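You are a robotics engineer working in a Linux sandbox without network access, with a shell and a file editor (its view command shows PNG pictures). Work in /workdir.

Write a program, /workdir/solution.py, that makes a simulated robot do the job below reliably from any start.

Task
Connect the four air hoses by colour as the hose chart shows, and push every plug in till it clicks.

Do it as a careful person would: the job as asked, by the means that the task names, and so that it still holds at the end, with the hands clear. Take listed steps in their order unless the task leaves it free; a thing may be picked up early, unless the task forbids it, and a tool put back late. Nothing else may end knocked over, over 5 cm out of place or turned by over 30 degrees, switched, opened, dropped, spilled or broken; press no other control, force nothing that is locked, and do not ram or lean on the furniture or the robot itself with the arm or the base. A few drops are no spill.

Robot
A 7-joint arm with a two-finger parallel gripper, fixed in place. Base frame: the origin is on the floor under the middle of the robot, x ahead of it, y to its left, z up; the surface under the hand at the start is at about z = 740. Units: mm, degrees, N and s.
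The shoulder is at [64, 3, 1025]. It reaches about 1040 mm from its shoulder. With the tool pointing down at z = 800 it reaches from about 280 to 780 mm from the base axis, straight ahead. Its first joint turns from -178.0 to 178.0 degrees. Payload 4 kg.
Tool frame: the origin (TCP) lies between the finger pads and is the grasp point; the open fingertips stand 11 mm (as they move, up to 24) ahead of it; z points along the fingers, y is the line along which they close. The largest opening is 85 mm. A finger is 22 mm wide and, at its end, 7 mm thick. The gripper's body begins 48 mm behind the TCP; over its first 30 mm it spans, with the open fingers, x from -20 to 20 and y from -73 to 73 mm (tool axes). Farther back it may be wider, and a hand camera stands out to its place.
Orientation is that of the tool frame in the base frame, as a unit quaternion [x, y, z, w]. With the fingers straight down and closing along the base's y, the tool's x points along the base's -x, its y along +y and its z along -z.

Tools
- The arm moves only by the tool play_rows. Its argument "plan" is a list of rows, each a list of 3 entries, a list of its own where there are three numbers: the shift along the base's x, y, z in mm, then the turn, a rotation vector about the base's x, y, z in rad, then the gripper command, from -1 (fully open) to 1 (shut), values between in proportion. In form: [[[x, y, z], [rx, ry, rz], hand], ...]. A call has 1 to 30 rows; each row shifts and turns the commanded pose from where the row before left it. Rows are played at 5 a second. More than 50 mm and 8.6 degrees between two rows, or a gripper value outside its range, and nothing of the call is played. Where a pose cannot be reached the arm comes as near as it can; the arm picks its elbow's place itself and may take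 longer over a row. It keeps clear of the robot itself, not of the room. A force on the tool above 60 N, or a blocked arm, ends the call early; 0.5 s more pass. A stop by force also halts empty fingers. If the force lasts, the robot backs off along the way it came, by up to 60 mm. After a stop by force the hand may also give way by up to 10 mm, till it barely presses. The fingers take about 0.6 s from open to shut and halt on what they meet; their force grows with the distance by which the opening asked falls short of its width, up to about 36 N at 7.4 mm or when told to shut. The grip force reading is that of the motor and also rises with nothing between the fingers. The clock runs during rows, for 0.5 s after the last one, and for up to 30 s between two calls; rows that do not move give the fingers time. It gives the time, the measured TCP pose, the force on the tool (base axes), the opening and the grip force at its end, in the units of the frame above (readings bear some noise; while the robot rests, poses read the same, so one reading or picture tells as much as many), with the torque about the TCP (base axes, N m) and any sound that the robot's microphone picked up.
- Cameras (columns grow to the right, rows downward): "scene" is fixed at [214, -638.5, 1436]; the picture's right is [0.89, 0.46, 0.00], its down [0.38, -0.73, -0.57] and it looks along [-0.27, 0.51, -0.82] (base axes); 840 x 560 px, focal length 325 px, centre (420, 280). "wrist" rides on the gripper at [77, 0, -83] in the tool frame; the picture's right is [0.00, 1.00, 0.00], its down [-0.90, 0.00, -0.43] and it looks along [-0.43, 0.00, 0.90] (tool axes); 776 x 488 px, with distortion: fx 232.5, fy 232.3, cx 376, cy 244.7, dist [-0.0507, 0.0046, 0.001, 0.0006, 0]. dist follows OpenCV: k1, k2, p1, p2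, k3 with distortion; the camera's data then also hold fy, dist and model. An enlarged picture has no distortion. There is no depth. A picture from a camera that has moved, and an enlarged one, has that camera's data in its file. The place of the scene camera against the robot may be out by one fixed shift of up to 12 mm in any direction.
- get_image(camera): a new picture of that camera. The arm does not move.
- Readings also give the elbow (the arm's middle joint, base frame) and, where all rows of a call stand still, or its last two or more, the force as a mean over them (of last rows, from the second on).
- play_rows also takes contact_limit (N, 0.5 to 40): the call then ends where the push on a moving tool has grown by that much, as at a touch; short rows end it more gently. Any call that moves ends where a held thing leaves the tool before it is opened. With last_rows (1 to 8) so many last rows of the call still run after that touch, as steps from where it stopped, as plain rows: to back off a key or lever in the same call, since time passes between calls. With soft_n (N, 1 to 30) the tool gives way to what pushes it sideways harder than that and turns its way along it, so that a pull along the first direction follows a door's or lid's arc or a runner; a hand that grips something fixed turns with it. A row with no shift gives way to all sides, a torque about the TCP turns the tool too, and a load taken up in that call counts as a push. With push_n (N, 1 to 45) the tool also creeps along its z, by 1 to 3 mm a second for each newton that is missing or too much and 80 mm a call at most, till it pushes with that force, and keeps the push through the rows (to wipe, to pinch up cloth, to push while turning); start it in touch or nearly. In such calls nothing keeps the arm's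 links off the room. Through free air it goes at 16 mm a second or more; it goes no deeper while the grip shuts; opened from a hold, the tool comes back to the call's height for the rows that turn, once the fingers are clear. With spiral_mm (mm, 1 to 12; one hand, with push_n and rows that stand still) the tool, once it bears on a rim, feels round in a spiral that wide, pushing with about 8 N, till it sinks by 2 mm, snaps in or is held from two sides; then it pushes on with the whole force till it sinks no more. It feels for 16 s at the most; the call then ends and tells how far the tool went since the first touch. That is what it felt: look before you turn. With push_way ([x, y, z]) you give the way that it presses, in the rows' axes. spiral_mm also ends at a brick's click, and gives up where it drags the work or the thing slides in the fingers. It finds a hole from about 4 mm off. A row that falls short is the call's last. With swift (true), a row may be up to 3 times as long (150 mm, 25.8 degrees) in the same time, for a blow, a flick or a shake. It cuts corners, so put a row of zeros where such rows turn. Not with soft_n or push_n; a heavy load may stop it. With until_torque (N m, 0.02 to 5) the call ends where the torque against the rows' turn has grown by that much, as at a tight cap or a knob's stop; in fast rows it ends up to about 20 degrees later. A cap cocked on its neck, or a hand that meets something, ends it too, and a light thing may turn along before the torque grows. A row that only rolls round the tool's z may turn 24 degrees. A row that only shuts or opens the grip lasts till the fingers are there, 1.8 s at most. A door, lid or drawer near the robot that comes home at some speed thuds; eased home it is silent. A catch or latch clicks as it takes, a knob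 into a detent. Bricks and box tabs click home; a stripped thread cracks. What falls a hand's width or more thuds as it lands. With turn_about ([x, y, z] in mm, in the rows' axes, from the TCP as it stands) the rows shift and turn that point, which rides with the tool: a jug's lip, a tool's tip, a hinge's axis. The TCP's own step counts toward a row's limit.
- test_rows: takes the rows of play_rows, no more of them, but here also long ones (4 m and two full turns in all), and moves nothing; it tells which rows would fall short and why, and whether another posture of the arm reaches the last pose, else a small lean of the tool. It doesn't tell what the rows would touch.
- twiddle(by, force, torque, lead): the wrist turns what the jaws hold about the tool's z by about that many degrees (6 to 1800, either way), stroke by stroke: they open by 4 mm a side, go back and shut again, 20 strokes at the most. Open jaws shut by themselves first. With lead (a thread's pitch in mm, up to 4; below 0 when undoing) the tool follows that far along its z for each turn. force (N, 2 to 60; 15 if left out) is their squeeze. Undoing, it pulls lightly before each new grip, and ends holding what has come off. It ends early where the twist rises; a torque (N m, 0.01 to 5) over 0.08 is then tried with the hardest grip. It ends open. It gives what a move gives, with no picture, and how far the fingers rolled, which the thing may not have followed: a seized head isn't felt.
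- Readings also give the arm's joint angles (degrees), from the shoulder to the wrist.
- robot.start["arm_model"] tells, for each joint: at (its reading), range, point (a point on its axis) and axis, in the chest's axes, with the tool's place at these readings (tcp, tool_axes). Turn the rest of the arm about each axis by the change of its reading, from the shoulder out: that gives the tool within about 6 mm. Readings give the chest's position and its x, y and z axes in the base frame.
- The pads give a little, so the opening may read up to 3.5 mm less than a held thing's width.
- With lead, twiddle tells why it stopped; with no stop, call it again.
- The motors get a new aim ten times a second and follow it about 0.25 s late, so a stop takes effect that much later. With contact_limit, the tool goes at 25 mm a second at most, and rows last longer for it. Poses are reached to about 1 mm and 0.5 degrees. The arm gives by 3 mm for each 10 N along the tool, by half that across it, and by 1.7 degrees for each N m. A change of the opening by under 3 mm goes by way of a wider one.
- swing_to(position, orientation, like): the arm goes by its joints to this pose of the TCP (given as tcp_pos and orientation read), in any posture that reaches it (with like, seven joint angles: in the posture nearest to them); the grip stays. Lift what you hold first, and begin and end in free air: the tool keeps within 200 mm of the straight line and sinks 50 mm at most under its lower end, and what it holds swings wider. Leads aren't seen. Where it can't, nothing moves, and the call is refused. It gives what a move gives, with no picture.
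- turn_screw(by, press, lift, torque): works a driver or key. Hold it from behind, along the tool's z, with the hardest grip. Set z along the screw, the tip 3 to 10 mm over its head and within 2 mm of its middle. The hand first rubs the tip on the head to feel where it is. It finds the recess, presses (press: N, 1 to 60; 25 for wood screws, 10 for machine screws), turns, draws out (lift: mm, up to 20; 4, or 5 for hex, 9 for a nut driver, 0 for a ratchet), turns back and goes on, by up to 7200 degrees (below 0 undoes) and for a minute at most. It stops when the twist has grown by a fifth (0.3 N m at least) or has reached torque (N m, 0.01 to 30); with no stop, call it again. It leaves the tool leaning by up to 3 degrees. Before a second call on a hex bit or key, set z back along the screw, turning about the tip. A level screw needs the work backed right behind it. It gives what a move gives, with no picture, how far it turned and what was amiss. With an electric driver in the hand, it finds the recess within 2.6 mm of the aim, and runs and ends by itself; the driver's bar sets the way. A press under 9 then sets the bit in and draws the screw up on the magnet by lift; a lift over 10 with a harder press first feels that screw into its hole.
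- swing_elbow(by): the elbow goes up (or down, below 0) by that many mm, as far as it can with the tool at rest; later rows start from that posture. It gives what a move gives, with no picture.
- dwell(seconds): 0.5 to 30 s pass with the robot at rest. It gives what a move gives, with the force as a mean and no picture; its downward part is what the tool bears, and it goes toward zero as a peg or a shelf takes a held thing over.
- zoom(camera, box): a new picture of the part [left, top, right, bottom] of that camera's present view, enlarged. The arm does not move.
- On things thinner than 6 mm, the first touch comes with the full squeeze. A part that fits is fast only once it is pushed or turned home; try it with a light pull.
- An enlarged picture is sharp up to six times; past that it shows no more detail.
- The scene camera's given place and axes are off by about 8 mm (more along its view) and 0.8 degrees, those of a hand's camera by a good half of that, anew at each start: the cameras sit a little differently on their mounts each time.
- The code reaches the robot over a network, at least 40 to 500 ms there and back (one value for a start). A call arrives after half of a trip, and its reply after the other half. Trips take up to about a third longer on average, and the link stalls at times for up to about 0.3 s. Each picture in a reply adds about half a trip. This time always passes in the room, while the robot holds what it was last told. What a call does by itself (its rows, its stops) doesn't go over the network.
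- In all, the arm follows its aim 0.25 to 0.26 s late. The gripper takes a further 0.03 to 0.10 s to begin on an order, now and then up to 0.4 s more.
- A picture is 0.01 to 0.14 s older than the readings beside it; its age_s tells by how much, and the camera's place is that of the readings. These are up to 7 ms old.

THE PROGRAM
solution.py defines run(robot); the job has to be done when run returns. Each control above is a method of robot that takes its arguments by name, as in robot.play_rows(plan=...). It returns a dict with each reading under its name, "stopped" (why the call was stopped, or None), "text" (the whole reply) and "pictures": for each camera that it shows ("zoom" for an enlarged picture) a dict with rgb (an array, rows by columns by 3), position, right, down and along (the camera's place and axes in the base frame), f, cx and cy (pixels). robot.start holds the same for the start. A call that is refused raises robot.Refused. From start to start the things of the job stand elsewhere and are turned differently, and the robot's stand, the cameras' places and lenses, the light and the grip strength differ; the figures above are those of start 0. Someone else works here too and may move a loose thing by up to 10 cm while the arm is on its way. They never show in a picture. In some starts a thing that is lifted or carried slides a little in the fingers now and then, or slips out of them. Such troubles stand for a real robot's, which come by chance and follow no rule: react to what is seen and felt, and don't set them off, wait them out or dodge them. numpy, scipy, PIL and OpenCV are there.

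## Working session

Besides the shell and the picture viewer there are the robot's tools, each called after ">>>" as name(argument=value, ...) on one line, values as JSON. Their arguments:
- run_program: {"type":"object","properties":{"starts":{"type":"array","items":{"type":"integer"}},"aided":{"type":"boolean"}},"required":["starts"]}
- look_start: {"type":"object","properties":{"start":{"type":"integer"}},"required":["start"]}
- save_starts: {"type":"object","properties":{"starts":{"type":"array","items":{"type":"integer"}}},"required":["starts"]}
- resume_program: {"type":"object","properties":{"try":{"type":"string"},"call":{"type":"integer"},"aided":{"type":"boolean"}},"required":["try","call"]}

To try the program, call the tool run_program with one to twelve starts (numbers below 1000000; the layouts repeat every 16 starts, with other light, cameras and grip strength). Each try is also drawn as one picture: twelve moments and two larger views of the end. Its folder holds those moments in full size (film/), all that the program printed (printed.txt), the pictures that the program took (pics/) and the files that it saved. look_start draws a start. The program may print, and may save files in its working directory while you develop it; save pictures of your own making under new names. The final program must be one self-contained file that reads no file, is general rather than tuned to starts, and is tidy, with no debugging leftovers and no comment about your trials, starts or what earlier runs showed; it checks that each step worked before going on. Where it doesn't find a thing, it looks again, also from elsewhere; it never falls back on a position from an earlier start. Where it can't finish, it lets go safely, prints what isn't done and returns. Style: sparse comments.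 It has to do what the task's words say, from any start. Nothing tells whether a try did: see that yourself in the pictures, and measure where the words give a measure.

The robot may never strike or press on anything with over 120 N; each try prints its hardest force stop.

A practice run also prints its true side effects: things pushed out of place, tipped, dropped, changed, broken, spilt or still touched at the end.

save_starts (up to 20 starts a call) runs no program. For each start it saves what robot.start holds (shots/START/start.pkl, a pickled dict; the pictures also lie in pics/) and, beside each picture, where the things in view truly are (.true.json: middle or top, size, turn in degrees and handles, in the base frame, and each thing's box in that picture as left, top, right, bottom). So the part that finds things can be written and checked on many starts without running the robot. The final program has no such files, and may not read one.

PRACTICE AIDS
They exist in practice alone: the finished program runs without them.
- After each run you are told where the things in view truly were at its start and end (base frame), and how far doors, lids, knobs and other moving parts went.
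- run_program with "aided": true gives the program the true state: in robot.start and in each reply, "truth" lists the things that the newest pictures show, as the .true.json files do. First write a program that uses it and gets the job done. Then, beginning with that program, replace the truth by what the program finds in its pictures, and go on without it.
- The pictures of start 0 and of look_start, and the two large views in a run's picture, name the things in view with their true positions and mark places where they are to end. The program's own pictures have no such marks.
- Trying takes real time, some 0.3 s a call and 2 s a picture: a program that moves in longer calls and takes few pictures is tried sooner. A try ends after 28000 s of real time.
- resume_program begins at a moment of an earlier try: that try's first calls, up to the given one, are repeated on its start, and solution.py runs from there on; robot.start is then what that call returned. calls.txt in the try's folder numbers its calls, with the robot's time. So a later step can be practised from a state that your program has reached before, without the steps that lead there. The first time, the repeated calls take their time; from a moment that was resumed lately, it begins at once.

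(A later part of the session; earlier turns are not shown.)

```bash
cd /workdir && grep -E "PLAN|FREE|TROUBLE|SEATED|CHECK|pushed" runs/033_start143/log.txt | cut -c1-200; cat src/d_sight.py | sed -n 130,300p
```

```text
[507] PLAN black None cost 3.77 lean 15 flip 1 lead 0.0 from (306,77,7|137,0|0.67) to (359,61,17|135,-0|0.00) easy -2 top 30
[562] FREE 6.03 drag []
[562] PLAN green None cost 6.03 lean 0 flip 1 lead 0.0 from (301,-226,7|-56,0|0.72) to (394,-164,17|-31,0|0.00) easy 25 top -9
[587] PLAN green D cost 5.91 lean 45 flip 1 lead 0.0 from (396,-163,7|-29,0|0.65) to (211,-158,91|-65,-0|0.00) easy -31 top 181
[606] pushed 14 [ 0.21 -0.04  0.81] [-0.2  1.5 -2.4] ['snap'] stopped in row 8: it sank and bears again, or is held from two sides; the commanded pose is now the measured one 16.0
[607] pushed 20 [-0.08  0.06  1.91] [-3.3  4.9 20.3] [None] None 16.0
[608] SEATED D
[623] PLAN blue 1 cost 5.98 lean 10 flip -1 lead 0.0 from (-151,-69,7|-36,0|0.76) to (0,0,91|-155,0|0.00) easy -137 top 100
[643] pushed 14 [0.38 1.28 3.54] [1.  1.  0.1] ['snap'] stopped in row 8: it sank and bears again, or is held from two sides; the commanded pose is now the measured one 15.9
[644] pushed 20 [0.73 1.37 3.84] [-4.2  4.4 19.5] [None] None 15.9
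[645] SEATED 1
[680] PLAN black 4 cost 4.56 lean 45 flip -1 lead 0.0 from (358,65,7|104,0|0.76) to (180,2,90|-85,-0|0.00) easy 69 top 100
[702] pushed 14 [ 1.77 -0.54  1.83] [-0.4  0.3  0.1] ['snap'] stopped in row 8: it sank and bears again, or is held from two sides; the commanded pose is now the measured one 16.1
[703] pushed 20 [ 1.14 -0.67  2.83] [-5.   9.1 20. ] [None] None 16.1
[704] SEATED 4
[720] PLAN blue None cost 1.37 lean -45 flip 1 lead 0.0 from (-105,-25,7|-132,0|0.75) to (-181,-179,17|-135,-0|0.00) easy -3 top 30
[748] PLAN blue C cost 6.31 lean 22 flip -1 lead 0.0 from (-168,-179,7|-131,0|0.76) to (151,-158,90|-155,0|0.00) easy 85 top 218
[769] pushed 14 [ 1.76 -0.15  3.67] [-1.4  0.1 -0.3] ['snap'] stopped in row 8: it sank and bears again, or is held from two sides; the commanded pose is now the measured one 15.9
[770] pushed 20 [ 1.88 -0.09  3.67] [-0.4 -0.2 -0.7] [None] None 15.9
[771] SEATED C
[783] PLAN black B cost 5.44 lean 22 flip 1 lead 0.0 from (332,-179,7|-94,0|0.73) to (26,-160,90|-45,0|0.00) easy -40 top 214
[801] pushed 14 [0.55 0.75 0.99] [-0.2  0.4 -3.6] ['snap'] stopped in row 8: it sank and bears again, or is held from two sides; the commanded pose is now the measured one 14.4
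[802] pushed 20 [0.95 0.65 2.09] [-7.8  3.4 18.9] [None] None 14.4
[803] SEATED B
[835] CHECK 2 1.2 3 -0.36
[835] CHECK A 1.22 3 -0.02
[835] CHECK 3 1.21 3 -0.03
[835] CHECK D 1.23 3 0.04
[835] CHECK 1 1.24 3 -0.4
[835] CHECK 4 1.05 2 -0.31
[835] CHECK C 1.18 3 0.44
[835] CHECK B 0.99 3 0.9
[852] PLAN press B cost 0.17 aim [-170.  -35.]
[859] pushed 20 [-0.13  0.24  0.78] [-3.7  3.1 20.5] [None] None 15.2
[893] CHECK 2 1.23 3 -0.02
[893] CHECK A 1.23 3 -0.02
[893] CHECK 3 1.22 3 -0.07
[893] CHECK D 1.23 3 -0.02
[893] CHECK 1 1.24 3 -0.4
[893] CHECK 4 1.0 2 -0.08
[893] CHECK C 1.19 3 0.38
[893] CHECK B 0.92 3 -0.71


def match_plug(patches, guess, spread):
    """Match the plug's model to the patches.

    `spread` is how far it may be off: along and across its axis, along the first line of sight
    (mm), in heading and in slope (degrees).
    """
    rng, ray = np.random.default_rng(0), unit(patches[0].eye - guess.centre)
    side = unit(np.cross(guess.free, guess.axis))

    def moved(x):
        centre = guess.centre + x[:, :3] @ np.array([guess.axis, side, ray])
        axis = unit(guess.axis + np.radians(x[:, 3:5]) @ np.array([side, np.cross(guess.axis, side)]))
        return centre, axis, guess.roll + x[:, 5]

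    def worth(x, level, share):
        centre, axis, roll = moved(x)
        match = [p.edge_match(centre, axis, roll, guess.free, level) + share * p.tint_match(centre, axis)
                 for p in patches]
        return np.mean(match, 0) / (1 + share) + 0.012 * np.cos(np.radians(6 * x[:, 5]))

    best = climb(lambda x: worth(x, 0, 1), [*spread, 25], 9, rng)[0]
    x = best + np.array([[0, t * spread[1], 0, 0, 0, roll]
                         for t in np.linspace(-1, 1, 21) for roll in range(-30, 30, 5)])
    best = x[worth(x, 1, 0.3).argmax()]
    more, score = climb(lambda x: worth(best + x, 1, 0.3), [*np.minimum(spread, [0.5, 0.4, 1.5, 2, 4]), 6], 8, rng)
    return Plug(*(v[0] for v in moved((best + more)[None])), score, guess.free)


def fit_plug(views, spot, colour, world):
    """The plug at a spot, lying on the table or, if the views show so, raised above it."""
    patches = [Patch(view, spot.centre, colour) for view in views]
    ray = patches[0].eye - spot.centre
    ray /= ray[2]
    low = spot.centre + ray * (world.table + HEX_FLAT - spot.centre[2])
    ends = [Plug(low, sign * unit(flat(spot.axis))) for sign in (1, -1)]
    lying = max((match_plug(patches, end, (3, 3, 0, 12, 0)) for end in ends), key=lambda p: p.score)
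    if len(views) == 1:
        return lying
    tries = [(patches, lying._replace(centre=lying.centre + 2 * ray))]
    if lying.score < SURE:
        tries += [(patches, Plug(lying.centre + 6 * ray, unit(sign * lying.axis - 0.35 * UP))) for sign in (1, -1)]
        centres = low + np.arange(4, 150, 1.5)[:, None] * ray
        shown = [sample(tint_map(v.rgb, colour, v.unhidden() > 0), v.project(centres[:, None] + np.linspace(
            -7, 7, 5)[:, None] * spot.axis)).mean(1) for v in views[1:]]
        centre = centres[ndimage.gaussian_filter1d(np.mean(shown, 0), 2).argmax()]
        patches = [Patch(view, centre, colour) for view in views]
        tries += [(patches, Plug(centre, unit(end.axis + slope * UP))) for end in ends for slope in (0, -0.7, 0.7)]
    raised = max((match_plug(*args, (2, 2, 4, 8, 14)) for args in tries), key=lambda p: p.score)
    higher = raised.centre[2] > world.table + HEX_FLAT + (4 if lying.score >= SURE else 1.5)
    return raised if higher and raised.score > lying.score + 0.03 else lying


def plug_rise(patches, top):
    """How far a plug in a port stands above its seat."""
    def worth(x):
        axis = unit(np.column_stack([np.radians(x[:, 1:3]), -np.ones(len(x))]))
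        centre = top + flat(x[:, [4, 5, 5]]) - axis * (SEATED + x[:, :1])
        return np.mean([p.edge_match(centre, axis, x[:, 3], heading(0.), 1, False) for p in patches], 0)

    leans = np.linspace(-4, 4, 5)
    x = np.array(list(itertools.product(np.arange(-1, 4.5, 0.5), leans, leans, range(0, 60, 6), [0], [0])))
    best = x[worth(x).argmax()]
    more = climb(lambda x: worth(best + x), [0.3, 1, 1, 3, 0.4, 0.4], 6, np.random.default_rng(0))[0]
    return best[0] + more[0]


def levelled(rises):
    """The rises without the small error that the ports of one row share."""
    out = {}
    for row in (VALVE, GRIPPER + CYLINDER):
        own = {name: rises[name] for name in row if name in rises}
        shared = np.clip(np.median(list(own.values()) or [0]), -0.35, 0.35)
        out.update({name: rise - shared for name, rise in own.items()})
    return out


def hose_beside(view, plug, opening):
    """Whether a hose lies so close beside a plug that the fingers would close on both."""
    across = unit(np.cross(plug.free, plug.axis))
    points = grid(plug.centre - 4 * (plug.axis + UP), plug.axis, across, 14, 30, 0.5)
    rgb, aside = view.cut(points), abs((points - plug.centre) @ across)
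    beside = view.sees(points) & (aside > 9.5)
    tinted = np.max([excess(rgb, c) for c in COLOURS[:3]], 0) > 0.4
    black = tint_map(rgb, "black", beside & ~tinted) > 0.6
    hose = ndimage.binary_opening((tinted | black) & beside, np.ones((7, 7)))
    return np.sum(hose & (aside < opening / 2 - 1)) > 60


def hose_mask(view, colour):
    """The pixels that show a hose of this colour."""
    disc = cv2.getStructuringElement(cv2.MORPH_ELLIPSE, (15, 15))
    if colour == "black":
        light = view.rgb.max(2).astype(np.float32) + 8
        tinted = np.max([excess(view.rgb, c) for c in COLOURS[:3]], 0) > 0.17
        return (light < 0.66 * cv2.morphologyEx(light, cv2.MORPH_CLOSE, disc)) & ~tinted & (light < 125)
    more = cv2.GaussianBlur(excess(view.rgb, colour), (0, 0), 0.6)
    return (more > 0.1) & (cv2.morphologyEx(more, cv2.MORPH_TOPHAT, disc) > 0.11)


def trace_hose(views, colour, world):
    """Points in space at which the views agree on a hose of this colour."""
    masks = [hose_mask(view, colour) for view in views]
    clear = [view.unhidden(world.chart_boxes[:1]) for view in views]
    apart = [cv2.distanceTransform((~mask).astype(np.uint8), cv2.DIST_L2, 3) for mask in masks]
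    heights, found = world.table + np.arange(2, 330, 2.), [np.zeros((0, 3))]
    for i, view in enumerate(views):
        inside = cv2.distanceTransform((masks[i] & (clear[i] > 0)).astype(np.uint8), cv2.DIST_L2, 3)
        rows, cols = np.nonzero((inside > 0) & (inside >= cv2.dilate(inside, np.ones((3, 3))) - 0.4))
        rays = view.rays(np.column_stack([cols, rows]))
        rays = rays[rays[:, 2] < -0.3][::1 + len(rows) // 5000]
        if not len(rays):
            continue
        points = view.pos + rays[:, None] * ((heights - view.pos[2]) / rays[:, 2:])[..., None]
        misfit, witnesses = np.zeros(points.shape[:2]), 0
        for j in set(range(len(views))) - {i}:
            uv = views[j].project(points)
            shown = (sample(clear[j], uv) > 0) & (views[j].depth(points) > 60)
            misfit += np.where(shown, np.minimum(sample(apart[j], uv), 6), 1.4)
            witnesses = witnesses + shown
        misfit += 9 * (witnesses == 0) + (heights > world.table + 8) * 0.7 + (heights - world.table) / 900
        points = points[np.arange(len(points)), misfit.argmin(1)]
        sure = np.take_along_axis(witnesses, misfit.argmin(1)[:, None], 1)[:, 0] > 1
        found.append(points[(misfit.min(1) < 2.6) & (sure | (points[:, 2] < world.table + 8))])
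    points = np.vstack(found)
    points = points[dist(flat(points), flat(world.middle)) < 650]
    solid = world.gap(np.column_stack([points, np.zeros(len(points))]), table=False)
    points = points[solid > (9 if colour == "black" else 0)]
    if not len(points):
        return points
    tree = cKDTree(points)
    _, part = connected_components(tree.sparse_distance_matrix(tree, 10), directed=False)
    parts = [points[part == k] for k in np.flatnonzero(np.bincount(part) >= 8)]
    parts = [p for p in parts if p[:, 2].min() < world.table + 125]
    if colour == "black":
        parts = [p for p in parts if p[:, 2].min() < world.table + 12 or np.ptp(p, axis=0).max() > 45]
    return np.vstack([points[:0]] + parts)


def hose_line(points, start):
    """The course of a traced hose from one of its ends, in steps of 5 mm."""
    nodes = np.vstack([start, np.unique(np.round(points / 4), axis=0) * 4])
    hops = dist(nodes[:, None], nodes)
    cost, before = dijkstra(hops * (1 + hops / 12) * (hops < 75), indices=0, return_predecessors=True)
    length, shown = np.zeros(len(nodes)), np.zeros(len(nodes))
    for i in np.argsort(cost)[1:np.isfinite(cost).sum()]:
        hop = hops[i, before[i]]
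        length[i], shown[i] = length[before[i]] + hop, shown[before[i]] + min(hop, 20 - 0.5 * hop)
    path = [int(np.argmax(shown * (length < 520)))]
    while path[-1]:
        path.append(before[path[-1]])
    marks = np.arange(0, length[path[0]] + 1, 5.)
    line = np.column_stack([np.interp(marks, length[path[::-1]], x) for x in nodes[path[::-1]].T])
    return ndimage.gaussian_filter1d(line, 1.2, axis=0, mode="nearest")


def hose_holds(line, points, world):
    """Places to take hold of a hose whose line begins at its loose plug."""
    holds = []
    for i in (5, 8, 11, 14, 18, 22, 27, 32, 38, 44):
        if i + 3 < len(line) and np.sum(dist(points, line[i]) < 7) >= 4:
            axis, floor = unit(line[i - 3] - line[i + 3]), world.floor_under(line[i], 16)
            if line[i, 2] < floor + 9:
                axis = unit(flat(axis))
            if abs(axis[2]) < 0.8 and line[i, 2] > floor - 4:
                centre = np.r_[line[i, :2], max(line[i, 2] - 6, floor + 6.8)]
                holds.append(Plug(centre, axis, lead=5. * i - FERRULE_END))
    return holds
```

View /workdir/runs/033_start143/film.png

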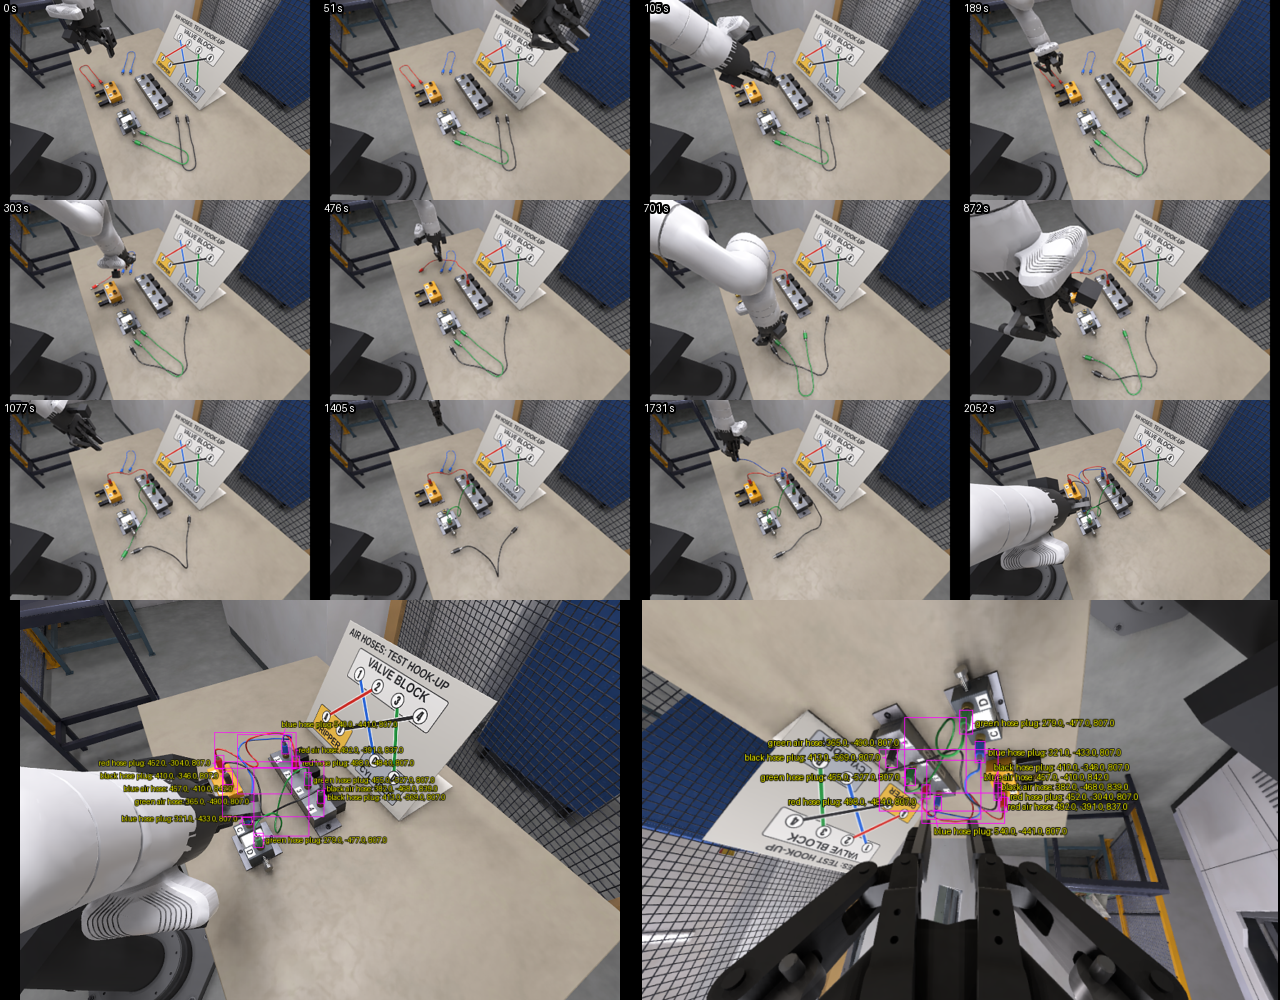

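```bash
cd /workdir && grep -nE "^\[?(768|769|770|771)\]?" runs/033_start143/trace.txt | cut -c1-420; echo; grep -E "^ *(768|769|770|771)" runs/033_start143/calls.txt | cut -c1-300; echo; python3 - <<'E'
import glob,re
for f in sorted(glob.glob('runs/0[23]*_start*/log.txt')):
    for l in open(f):
        m=re.match(r'\[(\d+)\] pushed (2\d) \[(.*?)\] \[(.*?)\]',l)
        if m:
            fz=float(m.group(4).split()[2])
            if fz<12: print(f,l.strip()[:200])
E
cat src/b_move.py
```

```text
303:768 1309 play_rows {'plan': 9, 'contact_limit': 4} 1762.2 [327.8, -415.4, 826.3] [-0.6, -0.4, -0.3] 15.9 [ -15   58   10  116   86   60 -172] {'stopped in row 9': 'the force on the tool changed by as much as was asked; the commanded p'}
304:769 1313 play_rows {'plan': 8, 'push_n': 14, 'push_way': [0, 0, -1], 'spiral_mm': 5} 1766.0 [328.0, -414.2, 814.8] [-1.4, 0.1, -0.3] 15.9 [ -10   62   15  115   85   59 -176] {'mean force': '[-0.33, 2.07, 6.93]', 'the tool went since ': '[0.0, 1.6, -9.2]', 'heard': 'snap', 'stopped in row 8': 'it sank and bears again, or is held from two sides; the commanded pose'}
305:770 1314 play_rows {'plan': 8, 'push_n': 20, 'push_way': [0, 0, -1]} 1767.2 [328.1, -414.1, 814.8] [-0.4, -0.2, -0.7] 15.9 [ -12   62   11  115   86   62 -176] {'out of reach, approa': 'row 1 (row 1: joint 7 at its end (1 is at the shoulder); short by 0.0 '}
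306:771 1314 play_rows {'plan': 8, 'push_n': 2, 'push_way': [0, 0, -1]} 1768.3 [328.1, -414.1, 814.8] [-0.6, -0.3, -0.1] 15.9 [ -12   62   11  115   86   62 -176] {'out of reach, approa': 'row 1 (row 1: joint 7 at its end (1 is at the shoulder); short by 0.0 '}

768 1766.0 s play_rows
769 1767.2 s play_rows
770 1768.3 s play_rows
771 1769.9 s play_rows

runs/022_start6/log.txt [708] pushed 20 [-0.29  0.88 -4.99] [-1.3  1.4  5.6] [None] stopped in row 1: the held thing left the tool; the commanded pose is now the measured one 13.6
runs/033_start143/log.txt [770] pushed 20 [ 1.88 -0.09  3.67] [-0.4 -0.2 -0.7] [None] None 15.9


class Mover:
    """Moves the arm, works the fingers and takes pictures."""

    def __init__(self, robot):
        self.robot, self.start, self.state = robot, robot.start, robot.start
        self.arm = Arm(robot.start)
        self.world = World(self.arm.shoulder)
        self.opening = robot.start["width"]
        self.mount = np.zeros(6)
        self.sounds = []

    @property
    def pose(self):
        return Pose(np.array(self.state["tcp_pos"]), Rot.from_quat(self.state["orientation"]).as_matrix())

    @property
    def joints(self):
        return np.array(self.state["joint angles"])

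    @property
    def width(self):
        return self.state["width"]

    @property
    def force(self):
        return np.array(self.state["contact_force"])

    def call(self, control, **arguments):
        try:
            reply = getattr(self.robot, control)(**arguments)
        except self.robot.Refused as refusal:
            trace(control, arguments, {"refused": refusal})  # dbg
            raise Trouble(f"{control} was refused: {refusal}") from None
        if "heard" in reply:
            self.sounds.append(str(reply["heard"]))
        if "tcp_pos" in reply:
            self.state = reply
        trace(control, arguments, reply)  # dbg
        return reply

    def row(self, shift=(0, 0, 0), rotation=(0, 0, 0)):
        return [[float(v) for v in shift], [float(v) for v in rotation],
                float(np.clip(1 - 2 * self.opening / 85, -1, 1))]

    def grip(self, opening):
        self.opening = opening
        self.call("play_rows", plan=[self.row()] * 2)

    def glide(self, poses, limit=None, step=40.):
        """Go straight from pose to pose; false if something stopped the arm."""
        rows, last = [], self.pose
        for goal in poses:
            for pose in between(last, goal, step, 7.):
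                rows.append(self.row(pose.p - last.p, rotation_between(last.R, pose.R)))
                last = pose
        options = {} if limit is None else {"contact_limit": limit}
        for i in range(0, len(rows), 30):
            reply = self.call("play_rows", plan=rows[i:i + 30], **options)
            if reply["stopped"] or "out of reach" in reply["text"]:
                return False
        return True

    def trim(self, pose, tolerance):
        for _ in range(2):
            if dist(self.pose.p, pose.p) > tolerance:
                self.glide([pose], 4)

    def settle(self, pose):
        """Make up the last few millimetres to a pose; the joints do that more exactly than rows."""
        self.trim(pose, 4)
        if 0.5 < dist(self.pose.p, pose.p) < 6:
            try:
                self.swing(pose, self.joints)
            except Trouble:
                self.trim(pose, 1.5)

    def swing(self, pose, q):
        reply = self.call("swing_to", position=[float(v) for v in pose.p], like=[float(v) for v in q],
                          orientation=[float(v) for v in Rot.from_matrix(pose.R).as_quat()])
        if reply["stopped"]:
            raise Trouble(f"the arm was stopped: {reply['stopped']}")

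    def postures(self, pose):
        q, cost = self.arm.inverse(pose)
        if len(q):
            links = self.arm.links(q)
            keep = self.world.gap(links).min(1) > 15
            keep &= (links[:, 1, :3] - self.arm.shoulder) @ unit(flat(pose.p - self.arm.shoulder)) > -60
            q, cost = q[keep], cost[keep]
        return q, cost

    def track(self, poses, start, pull=1.):
        """The cheapest smooth run of postures along the poses, with its cost; None if there is none."""
        layers, total = [], None
        for pose in poses:
            q, cost = self.postures(pose)
            if not len(q):
                return None
            if total is None:
                total, parent = cost + pull * abs(q - start).max(1) / 60, None
            else:
                change = q[:, None] - layers[-1][0]
                steps = total + (change ** 2).sum(2) / 1500 + 1e4 * (abs(change).max(2) > 38)
                total, parent = steps.min(1) + cost * 4 / len(poses), steps.argmin(1)
            layers.append((q, parent))
            if total.min() >= 1e4:
                return None
        i, run = total.argmin(), []
        for q, parent in reversed(layers):
            run.append(q[i])
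            i = None if parent is None else parent[i]
        return run[::-1], total.min()

    def follow(self, poses, run, tries=1):
        """Glide along tracked poses, putting the elbow back where it strays; returns how many were passed.

        After a touch it goes on, up to `tries` times in all, unless something keeps pulling.
        """
        done = 0
        while done < len(poses) and tries:
            part = poses[done:done + 4]
            if self.glide(part, 4):
                done += len(part)
                if run and done < len(poses) and abs(self.joints - run[done - 1]).max() > 25:
                    self.mend_posture(part[-1], run[done - 1])
            else:
                note("stopped", self.state["stopped"], self.force, self.width)  # dbg
                done += int(np.argmin([dist(self.pose.p, pose.p) for pose in part]))
                tries -= 1
                if np.linalg.norm(self.force) > 3 or self.width < 0.5:
                    break
        return done

    def mend_posture(self, pose, q):
        """Bring the arm into the posture q; failing that, raise the elbow as high as it is there."""
        with contextlib.suppress(Trouble):
            if self.swing_margin(self.joints, q, hoses=False) > 0:
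                return self.swing(pose, q)
        lower = self.arm.forward(q)[1][2] - self.arm.forward(self.joints)[1][2]
        with contextlib.suppress(Trouble):
            if lower > 8:
                self.call("swing_elbow", by=float(lower))
                note("ELBOW", lower, np.round(self.joints - q))  # dbg

    def pursue(self, poses, tries):
        """Follow poses for which no postures were planned; true if the last is reached."""
        run = self.track(poses, self.joints, 6)
        return self.follow(poses, run and run[0], tries) == len(poses)

    def swing_margin(self, a, b, hoses=True):
        """How much room is to spare when the joints go evenly from a to b."""
        q = np.linspace(a, b, int(abs(b - a).max() / 3) + 2)
        pose = self.arm.forward(q)[0]
        hand = placed(hand_model(self.width), pose)
        balls = np.concatenate([hand, self.arm.links(q)], 1)
        room = self.world.gap(balls).min(1)
        if hoses:
            room = np.minimum(room, self.world.hose_gap(balls).min(1) + 8)
        if self.world.chart is None:
            room = np.minimum(room, (hand[..., 2] - hand[..., 3]).min(1) - self.world.table - 245)
        moved = np.minimum(dist(pose.p, pose.p[0]), dist(pose.p, pose.p[-1]))
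        need = np.minimum(min(room[0], room[-1]) - 4 + 0.15 * moved, 28)
        return (room - need).min()

    def route(self, goal, q):
        """Postures by way of which the arm gets to q through free air."""
        def raised(pose, near, height):
            if height == 0:
                return [near]
            for inward in (0, 70, 140):
                pull = unit(flat(self.arm.shoulder - pose.p))
                options, cost = self.postures(shifted(pose, UP * height + pull * inward))
                if len(options):
                    return [near, options[(abs(options - near).max(1) / 25 + cost).argmin()]]
            return None

        best, heights = None, (0, 70, 150, 260)
        for h0, h1 in sorted(itertools.product(heights, heights), key=sum):
            out, back = raised(self.pose, self.joints, h0), raised(goal, q, h1)
            if out is None or back is None:
                continue
            way = out + back[::-1]
            legs = list(zip(way, way[1:]))
            margin = min(self.swing_margin(a, b) for a, b in legs)
            if margin > 0:
                return way
            hard = min(self.swing_margin(a, b, hoses=False) for a, b in legs)
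            margin += 10 * min(hard, 0)
            if hard > -8 and (best is None or margin > best[0]):
                best = margin, way
        if best is None:
            raise Trouble("no free way for the arm")
        return best[1]

    def travel(self, goal, q):
        way = self.route(goal, q)
        stops = []
        for a, b in zip(way, way[1:]):
            stops += list(np.linspace(a, b, int(abs(b - a).max() / 75) + 2)[1:])
        for stop in stops[:-1]:
            self.swing(self.arm.forward(stop)[0], stop)
        self.swing(goal, q)

    def go_to_any(self, choices):
        """Travel to the handiest of the (pose, cost) choices that has room."""
        ranked = []
        for pose, extra in sorted(choices, key=lambda choice: choice[1]):
            if len(ranked) >= 120:
                break
            q, cost = self.postures(pose)
            if not len(q):
                continue
            hand = placed(hand_model(self.width), pose)
            if self.world.gap(hand).min() < 35 or self.world.hose_gap(hand).min() < 25:
                continue
            cost = cost + extra + abs(q - self.joints).max(1) / 45
            ranked.append((cost.min(), pose, q[cost.argmin()]))
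        for _, pose, q in sorted(ranked, key=lambda r: r[0])[:8]:
            try:
                return self.travel(pose, q)
            except Trouble as trouble:
                note("travel:", trouble)  # dbg
                continue
        raise Trouble("no free place to look from")

    def look_at(self, target, distances, way=-UP, facing=None, floor=0., show=None):
        """Put the camera where it sees the target along `way`, the fingers above `floor`.

        It is turned so that the hand hides few of the points `show`.
        """
        choices = []
        for k, distance in enumerate(distances):
            for lean, side in [(0, 0)] + [(12, s) for s in range(0, 360, 90)]:
                sight = turn(heading(side), lean) @ unit(way)
                eye = target - sight * distance
                for yaw in range(0, 360, 20):
                    R = frame(sight, heading(yaw)) @ frame(CAMERA_AIM, np.array([1., 0, 0])).T
                    place = eye - R @ CAMERA
                    pose = self.arm.reachable(Pose(np.r_[place[:2], max(place[2], floor)], R))
                    wrong = dist(pose.p, place) / 12 + (0 if facing is None else abs(wrap(yaw - facing)) / 10)
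                    if show is not None:
                        x, y, z = (((show - pose.p) @ R - CAMERA) @ CAMERA_AXES).T
                        hidden = (y > 0.06 * z + 0.75 * np.maximum(abs(x) - 0.3 * z, 0)) | (abs(y) > 0.9 * z)
                        wrong += 8 * np.mean(hidden | (abs(x) > 1.35 * z))
                    choices.append((pose, 1.5 * k + lean / 10 + wrong))
        self.go_to_any(choices)

    def view(self, reply):
        picture = next(iter(reply["pictures"].values()))
        return View(picture, placed(hand_model(self.width), self.pose), self.mount)

    def picture(self):
        return self.view(self.call("get_image", camera="wrist"))

    def zoom(self, points, margin):
        """An enlarged picture of the points with `margin` mm round them."""
        start = Pose(np.array(self.start["tcp_pos"]), Rot.from_quat(self.start["orientation"]).as_matrix())
        points = np.atleast_2d(points)
        then = (points - self.pose.p) @ self.pose.R @ start.R.T + start.p
        lens = View(self.start["pictures"]["wrist"], None, self.mount)
        uv, pad = lens.project(then), margin * lens.scale(then)[:, None]
        size = np.array(lens.rgb.shape[1::-1])
        low, high = np.clip((uv - pad).min(0), 0, size), np.clip((uv + pad).max(0), 0, size)
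        half = size / 2 * np.clip(((high - low) / size).max(), 1 / 6.5, 1)
        middle = np.clip((low + high) / 2, half, size - half)
        box = [int(v) for v in np.r_[middle - half, middle + half]]
        return self.view(self.call("zoom", camera="wrist", box=box))
```

```bash
cd /workdir && cat dev/t12.py; for d in runs/028_start* runs/031_start*; do echo -n "$d: "; grep CHECK $d/log.txt | tail -8 | awk '{printf "%s:%s(%s) ", $3,$6,$5}'; echo; done; grep -c "out of reach" runs/028_start*/trace.txt runs/031_start*/trace.txt | tr '\n' ' '
```

```text
import sys; sys.path.insert(0,'/workdir/dev')
from t3 import *
allp=[]
for f in sorted(glob.glob('runs/022_*/check_*.pkl')):
    W,mount=load_world(os.path.dirname(f));P={}
    for n,c,p,h in pickle.load(open(f,'rb')):
        v=View(p,h,mount);centre=W.ports[n]+SEATED*UP
        if v.sees(centre+np.outer([-20,0,20],UP)[None]).all():
            pa=Patch(v,centre,c);e=pa.eye.copy();s=pa.align_on_port(W.ports[n]);P.setdefault(n,[]).append((pa,s,e-pa.eye,c))
    out=[]
    for n,l in sorted(P.items()):
        ps=[p for p,s,_,_ in l if s>0.35]
        r,sc=(plug_rise(ps,W.ports[n]) if ps else 9),0
        out.append('%s%s %.2f(%.2f) dz%s'%(n,l[0][3][:3],r,sc,np.round([d[2] for _,s,d,_ in l],1)))
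    print(f[9:-4],' | '.join(out),flush=True)
runs/028_start112: 2:-0.25(3) A:0.17(3) 3:-0.0(3) D:0.03(3) 1:-0.28(2) 4:-0.11(3) C:0.18(3) B:0.04(3) 
runs/028_start114: 2:-0.45(3) A:-0.13(3) 3:0.02(3) D:0.02(3) 1:-0.55(2) 4:0.02(3) C:0.3(3) B:0.26(3) 
runs/028_start116: 2:-0.49(3) A:0.14(3) 3:-0.12(3) D:0.3(3) 1:0.02(3) 4:-0.65(3) C:0.19(3) B:0.13(3) 
runs/028_start117: 2:0.02(3) A:0.23(3) 3:-0.31(3) D:0.21(3) 1:-0.24(3) 4:-0.16(3) C:0.25(3) B:-0.01(3) 
runs/028_start120: 2:0.01(2) A:0.16(3) 3:0.02(3) D:0.39(3) 1:0.06(3) 4:-0.3(2) C:-0.07(3) B:-0.05(3) 
runs/028_start122: 2:-0.34(3) A:0.3(3) 3:-0.02(2) D:0.33(3) 1:-0.24(3) 4:0.23(2) C:0.4(3) B:0.11(3) 
runs/028_start124: 2:-0.19(3) A:0.06(3) 3:-0.34(3) D:0.03(3) 1:-0.58(3) 4:-1.29(2) C:0.26(3) B:0.26(3) 
runs/028_start126: 2:-0.3(3) A:0.54(2) 3:-0.36(3) D:0.08(3) 1:-0.16(3) 4:-0.01(2) C:0.3(3) B:0.29(3) 
runs/028_start127: 2:-0.24(3) A:-0.15(3) 3:-0.27(3) D:-0.04(3) 1:0.01(3) 4:-0.04(3) C:0.4(3) B:-0.06(3) 
runs/028_start140: 2:-0.26(3) A:0.5(3) 3:-0.19(3) D:0.65(3) 1:-0.31(3) 4:-0.52(2) C:0.3(3) B:0.36(3) 
runs/031_start113: 2:-0.32(3) A:0.12(2) 3:-0.38(3) D:0.28(3) 1:-0.16(2) 4:-0.46(2) C:0.0(3) B:-0.06(3) 
runs/031_start115: 2:-0.15(3) A:0.16(3) 3:0.03(3) D:-0.04(3) 1:-0.23(3) 4:-0.11(2) C:0.25(3) B:0.32(3) 
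runs/031_start118: 2:-0.36(3) A:0.06(3) 3:-0.06(3) D:-0.03(3) 1:0.12(2) 4:0.32(3) C:0.12(3) B:0.25(3) 
runs/031_start119: 2:-0.57(3) A:-0.05(3) 3:-0.27(3) D:0.07(3) 1:0.19(1) 4:-0.02(3) C:0.55(3) B:0.43(3) 
runs/031_start121: 2:-0.36(3) A:-0.07(3) 3:-0.57(3) D:-0.05(3) 1:-0.09(3) 4:-0.45(2) C:0.08(3) B:0.12(3) 
runs/031_start123: 2:0.1(3) A:0.43(2) 3:0.0(3) D:0.33(3) 1:-0.08(3) 4:-0.7(3) C:0.55(3) B:0.51(3) 
runs/031_start125: 2:-0.33(3) A:0.63(2) 3:-0.22(3) D:0.26(3) 1:-0.04(3) 4:-0.19(3) C:0.22(3) B:0.25(3) 
runs/031_start128: 2:-0.34(3) A:0.08(3) 3:-0.32(3) D:-0.02(3) 1:-0.51(3) 4:-0.36(2) C:0.05(3) B:0.09(3) 
runs/031_start133: 2:-0.27(3) A:0.17(3) 3:-0.26(3) D:-0.07(3) 1:0.11(3) 4:-0.17(3) C:0.34(3) B:0.45(3) 
runs/031_start138: 2:-0.41(3) A:0.31(3) 3:-0.33(3) D:0.17(3) 1:-0.15(3) 4:-0.37(3) C:0.23(3) B:-0.01(3) 
runs/031_start143: B:0.56(3) 2:-0.06(3) A:0.0(3) 3:0.48(3) 1:0.35(3) 4:-0.12(2) C:0.2(3) B:0.13(3) 
runs/031_start156: 2:-0.24(3) A:0.22(3) 3:-0.04(3) D:-0.02(3) 1:-0.51(3) 4:-0.37(2) C:0.18(3) B:0.13(3) 
runs/028_start112/trace.txt:0 runs/028_start114/trace.txt:0 runs/028_start116/trace.txt:0 runs/028_start117/trace.txt:0 runs/028_start120/trace.txt:0 runs/028_start122/trace.txt:0 runs/028_start124/trace.txt:0 runs/028_start126/trace.txt:0 runs/028_start127/trace.txt:0 runs/028_start140/trace.txt:0 runs/031_start113/trace.txt:0 runs/031_start115/trace.txt:0 runs/031_start118/trace.txt:0 runs/031_start119/trace.txt:0 runs/031_start121/trace.txt:0 runs/031_start123/trace.txt:0 runs/031_start125/trace.txt:0 runs/031_start128/trace.txt:0 runs/031_start133/trace.txt:0 runs/031_start138/trace.txt:0 runs/031_start143/trace.txt:0 runs/031_start156/trace.txt:0 
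```

```bash
cd /workdir && for s in 123 133; do echo == $s; grep -B7 "did not click" runs/031_start$s/log.txt | cut -c1-190; done | head -90
```

```text
== 123
[134] hover [-0.09 -0.59  0.6 ]
[135] touch [ 0.08  0.5  -9.1 ] [0.  0.2 0.8]
[136] pushed 14 [-2.9   3.16 -1.3 ] [ 0.3  0.  -0.1] [None] stopped in row 8: it sank and bears again, or is held from two sides; the commanded pose is now the measured one 16.1
[137] pushed 20 [-4.02  3.15 -0.1 ] [-5.8  5.2 20.1] [None] None 16.1
[143] hover [ 0.71 -0.49  0.5 ]
[144] touch [ 0.7  -0.62 -8.5 ] [-0.5  0.1  0.3]
[145] pushed 14 [ 6.58 -7.55  3.6 ] [0.2 0.2 0.8] [None] stopped in row 8: it sank and bears again, or is held from two sides; the commanded pose is now the measured one 16.1
[157] TROUBLE the red plug did not click into port 2
--
[214] hover [ 0.4  -0.34  0.76]
[215] touch [ 0.    1.51 -6.66] [-0.7  1.1  1.6]
[216] pushed 14 [ 5.3   4.33 -0.26] [-0.3 -0.4  0.5] [None] stopped in row 8: it sank and bears again, or is held from two sides; the commanded pose is now the measured one 16.1
[217] pushed 20 [5.82 4.63 1.14] [-6.   4.9 19. ] [None] None 16.1
[223] hover [0.7  0.36 0.36]
[224] touch [-0.32 -0.53 -6.76] [ 0.4 -1.   0.2]
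[225] pushed 14 [ 1.16 -9.49  2.14] [-0.9 -1.1  0. ] [None] stopped in row 8: it sank and bears again, or is held from two sides; the commanded pose is now the measured one 16.1
[237] TROUBLE the red plug did not click into port 2
--
[302] touch [  0.32   0.93 -11.8 ] [0.2 0.4 1.2]
[303] pushed 14 [ 6.42 -0.52 -4.1 ] [0.7 0.2 1. ] [None] stopped in row 8: it sank and bears again, or is held from two sides; the commanded pose is now the measured one 16.2
[304] pushed 20 [ 7.04  0.16 -2.9 ] [-5.2  5.  20.1] [None] None 16.2
[310] hover [0.06 0.21 0.6 ]
[311] touch [  0.78   0.32 -11.4 ] [0.1 0.1 0.3]
[312] pushed 14 [ 6.89 -0.1  -4.2 ] [-0.3 -0.8  1.6] [None] stopped in row 8: it sank and bears again, or is held from two sides; the commanded pose is now the measured one 16.2
[313] pushed 20 [ 7.45  0.27 -3.1 ] [-5.   4.  20.4] [None] None 16.2
[326] TROUBLE the red plug did not click into port 2
== 133
[355] touch [-0.09 -0.   -8.24] [ 0.6 -0.8 -0.6]
[356] pushed 14 [ 1.91  2.8  -3.04] [-9.5 -5.6  8.9] [None] None 16.1
[357] pushed 20 [ 2.31  3.2  -2.64] [-11.3  -6.2  19.7] [None] None 16.1
[363] hover [-0.6   0.11  0.24]
[364] touch [ 0.41  0.6  -8.44] [-0.2  0.7 -0.6]
[365] pushed 14 [ 1.41  1.5  -3.34] [-1.1 -0.2 -0.9] [None] stopped in row 8: it sank and bears again, or is held from two sides; the commanded pose is now the measured one 16.1
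[366] pushed 20 [ 1.71  1.5  -2.24] [-5.2  0.5 18. ] [None] None 16.1
[382] TROUBLE the blue plug did not click into port 1
--
[415] touch [ -0.54   0.25 -15.04] [ 0.7  0.1 -0.7]
[416] pushed 14 [ 1.22 -1.54 -2.04] [ 0.8 -0.7  0.2] [None] stopped in row 8: it sank and bears again, or is held from two sides; the commanded pose is now the measured one 13.5
[417] pushed 20 [ 1.8  -1.44 -1.24] [-4.8 -0.3 19.4] [None] None 13.5
[422] hover [0.14 0.15 0.14]
[423] touch [-1.23 -0.33 -8.64] [ 1.6 -1.5 -1.5]
[424] pushed 14 [-1.07 -0.2  -3.04] [0.7 4.4 9. ] [None] None 13.5
[425] pushed 20 [-0.74 -0.44 -2.34] [-4.1  4.3 21.2] [None] None 13.5
[440] TROUBLE the blue plug did not click into port 1
--
[472] touch [-0.09  0.7  -8.88] [ 0.7 -0.1  0.7]
[473] pushed 14 [-2.28  0.82 -2.28] [11.3 -2.9  7.8] [None] None 15.8
[474] pushed 20 [-2.07  0.87 -1.88] [ 8.  -3.  21.2] [None] None 15.8
[480] hover [ -1.42  -1.9  -19.22]
[481] touch [-2.67  0.5  -2.98] [ 0.2  0.1 -0.2]
[482] pushed 14 [ 3.41  1.03 -1.48] [-5.2 -9.2  9. ] [None] None 15.8
[483] pushed 20 [ 4.36  1.31 -1.18] [-4.9 -8.9 20.3] [None] None 15.5
[498] TROUBLE the blue plug did not click into port 1
```

```bash
cd /workdir && ls runs/031_start123/{hover,stuck}* runs/031_start133/{hover,stuck}* | sed 's#runs/031_start##' | tr '\n' ' '; python3 dev/brief.py runs/031_start123:100-400 | cut -c1-200 | head -40; cat dev/pk.py
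```

```text
123/hover_134.pkl 123/hover_143.pkl 123/hover_214.pkl 123/hover_223.pkl 123/hover_301.pkl 123/hover_310.pkl 123/hover_363.pkl 123/hover_370.pkl 123/hover_431.pkl 123/hover_493.pkl 123/hover_525.pkl 123/hover_659.pkl 123/hover_699.pkl 123/hover_763.pkl 123/hover_798.pkl 123/stuck_139.pkl 123/stuck_146.pkl 123/stuck_219.pkl 123/stuck_226.pkl 123/stuck_306.pkl 123/stuck_315.pkl 123/stuck_366.pkl 133/hover_114.pkl 133/hover_178.pkl 133/hover_243.pkl 133/hover_313.pkl 133/hover_354.pkl 133/hover_363.pkl 133/hover_414.pkl 133/hover_422.pkl 133/hover_471.pkl 133/hover_480.pkl 133/hover_529.pkl 133/hover_628.pkl 133/hover_669.pkl 133/hover_788.pkl 133/stuck_359.pkl 133/stuck_368.pkl 133/stuck_419.pkl 133/stuck_427.pkl 133/stuck_476.pkl 133/stuck_485.pkl == runs/031_start123
[119] P red 2 4.98 45/-1 from (-148,-141,7|5|0.80) to (60,-2,90|-55)
[136] pushed 14 [-2.9 3.16 -1.3 ] [ 0.3 0. -0.1] [None] SANK 16.1
[137] pushed 20 [-4.02 3.15 -0.1 ] [-5.8 5.2 20.1] [None] - 16.1
[145] pushed 14 [ 6.58 -7.55 3.6 ] [0.2 0.2 0.8] [None] SANK 16.1 ! red plug did not click into port 2
[169] P red - 1.25 0/-1 from (-127,-179,7|-2|0.81) to (-184,-222,17|-45)
[198] P red 2 9.6 22/-1 from (-152,-139,7|-15|0.68) to (60,-2,90|-105)
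[216] pushed 14 [ 5.3 4.33 -0.26] [-0.3 -0.4 0.5] [None] SANK 16.1
[217] pushed 20 [5.82 4.63 1.14] [-6. 4.9 19. ] [None] - 16.1
[225] pushed 14 [ 1.16 -9.49 2.14] [-0.9 -1.1 0. ] [None] SANK 16.1 ! red plug did not click into port 2
[249] P red - 6.32 15/1 lead 38.0 from (-84,-94,7|-91) to (-158,51,17|165)
[283] P red 2 5.97 45/1 from (-205,79,7|146|0.69) to (60,-2,90|-165)
[303] pushed 14 [ 6.42 -0.52 -4.1 ] [0.7 0.2 1. ] [None] SANK 16.2
[304] pushed 20 [ 7.04 0.16 -2.9 ] [-5.2 5. 20.1] [None] - 16.2
[312] pushed 14 [ 6.89 -0.1 -4.2 ] [-0.3 -0.8 1.6] [None] SANK 16.2
[313] pushed 20 [ 7.45 0.27 -3.1 ] [-5. 4. 20.4] [None] - 16.2 ! red plug did not click into port 2
[342] P red 2 9.89 55/1 from (-189,-6,7|134|0.69) to (60,-2,90|-5) ~1 ~3 OK
[388] P red - 5.72 30/1 from (-170,71,7|102|0.74) to (-184,-142,17|-165)
import pickle,cv2,numpy as np,glob,sys
# pk.py cols width dir:call[:kind] ... : pictures kept just before these calls
cols,w=int(sys.argv[1]),int(sys.argv[2]);ims=[]
for a in sys.argv[3:]:
    d,n,kind=(a+':near').split(':')[:3]
    f=max((f for f in glob.glob('runs/%s/%s_*.pkl'%(d,kind)) if int(f.split('_')[-1][:-4])<=int(n)),key=lambda f:int(f.split('_')[-1][:-4]))
    d=pickle.load(open(f,'rb'))
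    for im in ([d] if isinstance(d,np.ndarray) else d if isinstance(d,list) else [d['view'][0]['rgb']] if 'view' in d else [v[0]['rgb'] for v in d['views']]):
        im=cv2.resize(im[...,::-1],(w,w*488//776),interpolation=cv2.INTER_AREA).copy();cv2.putText(im,f[5:-4],(4,16),0,0.5,(255,0,255),1);ims.append(im)
while len(ims)%cols: ims.append(ims[0]*0)
cv2.imwrite('dev/t.png',np.vstack([np.hstack(ims[i:i+cols]) for i in range(0,len(ims),cols)]))
```

```bash
cd /workdir && r=031_start123; q=031_start133; python3 dev/pk.py 4 390 $r:134:hover $r:139:stuck $r:214:hover $r:219:stuck $r:301:hover $r:306:stuck $r:363:hover $r:370:hover $q:354:hover $q:359:stuck $q:414:hover $q:419:stuck $q:471:hover $q:476:stuck $q:529:hover $q:628:hover
```

```text
(no output)
```

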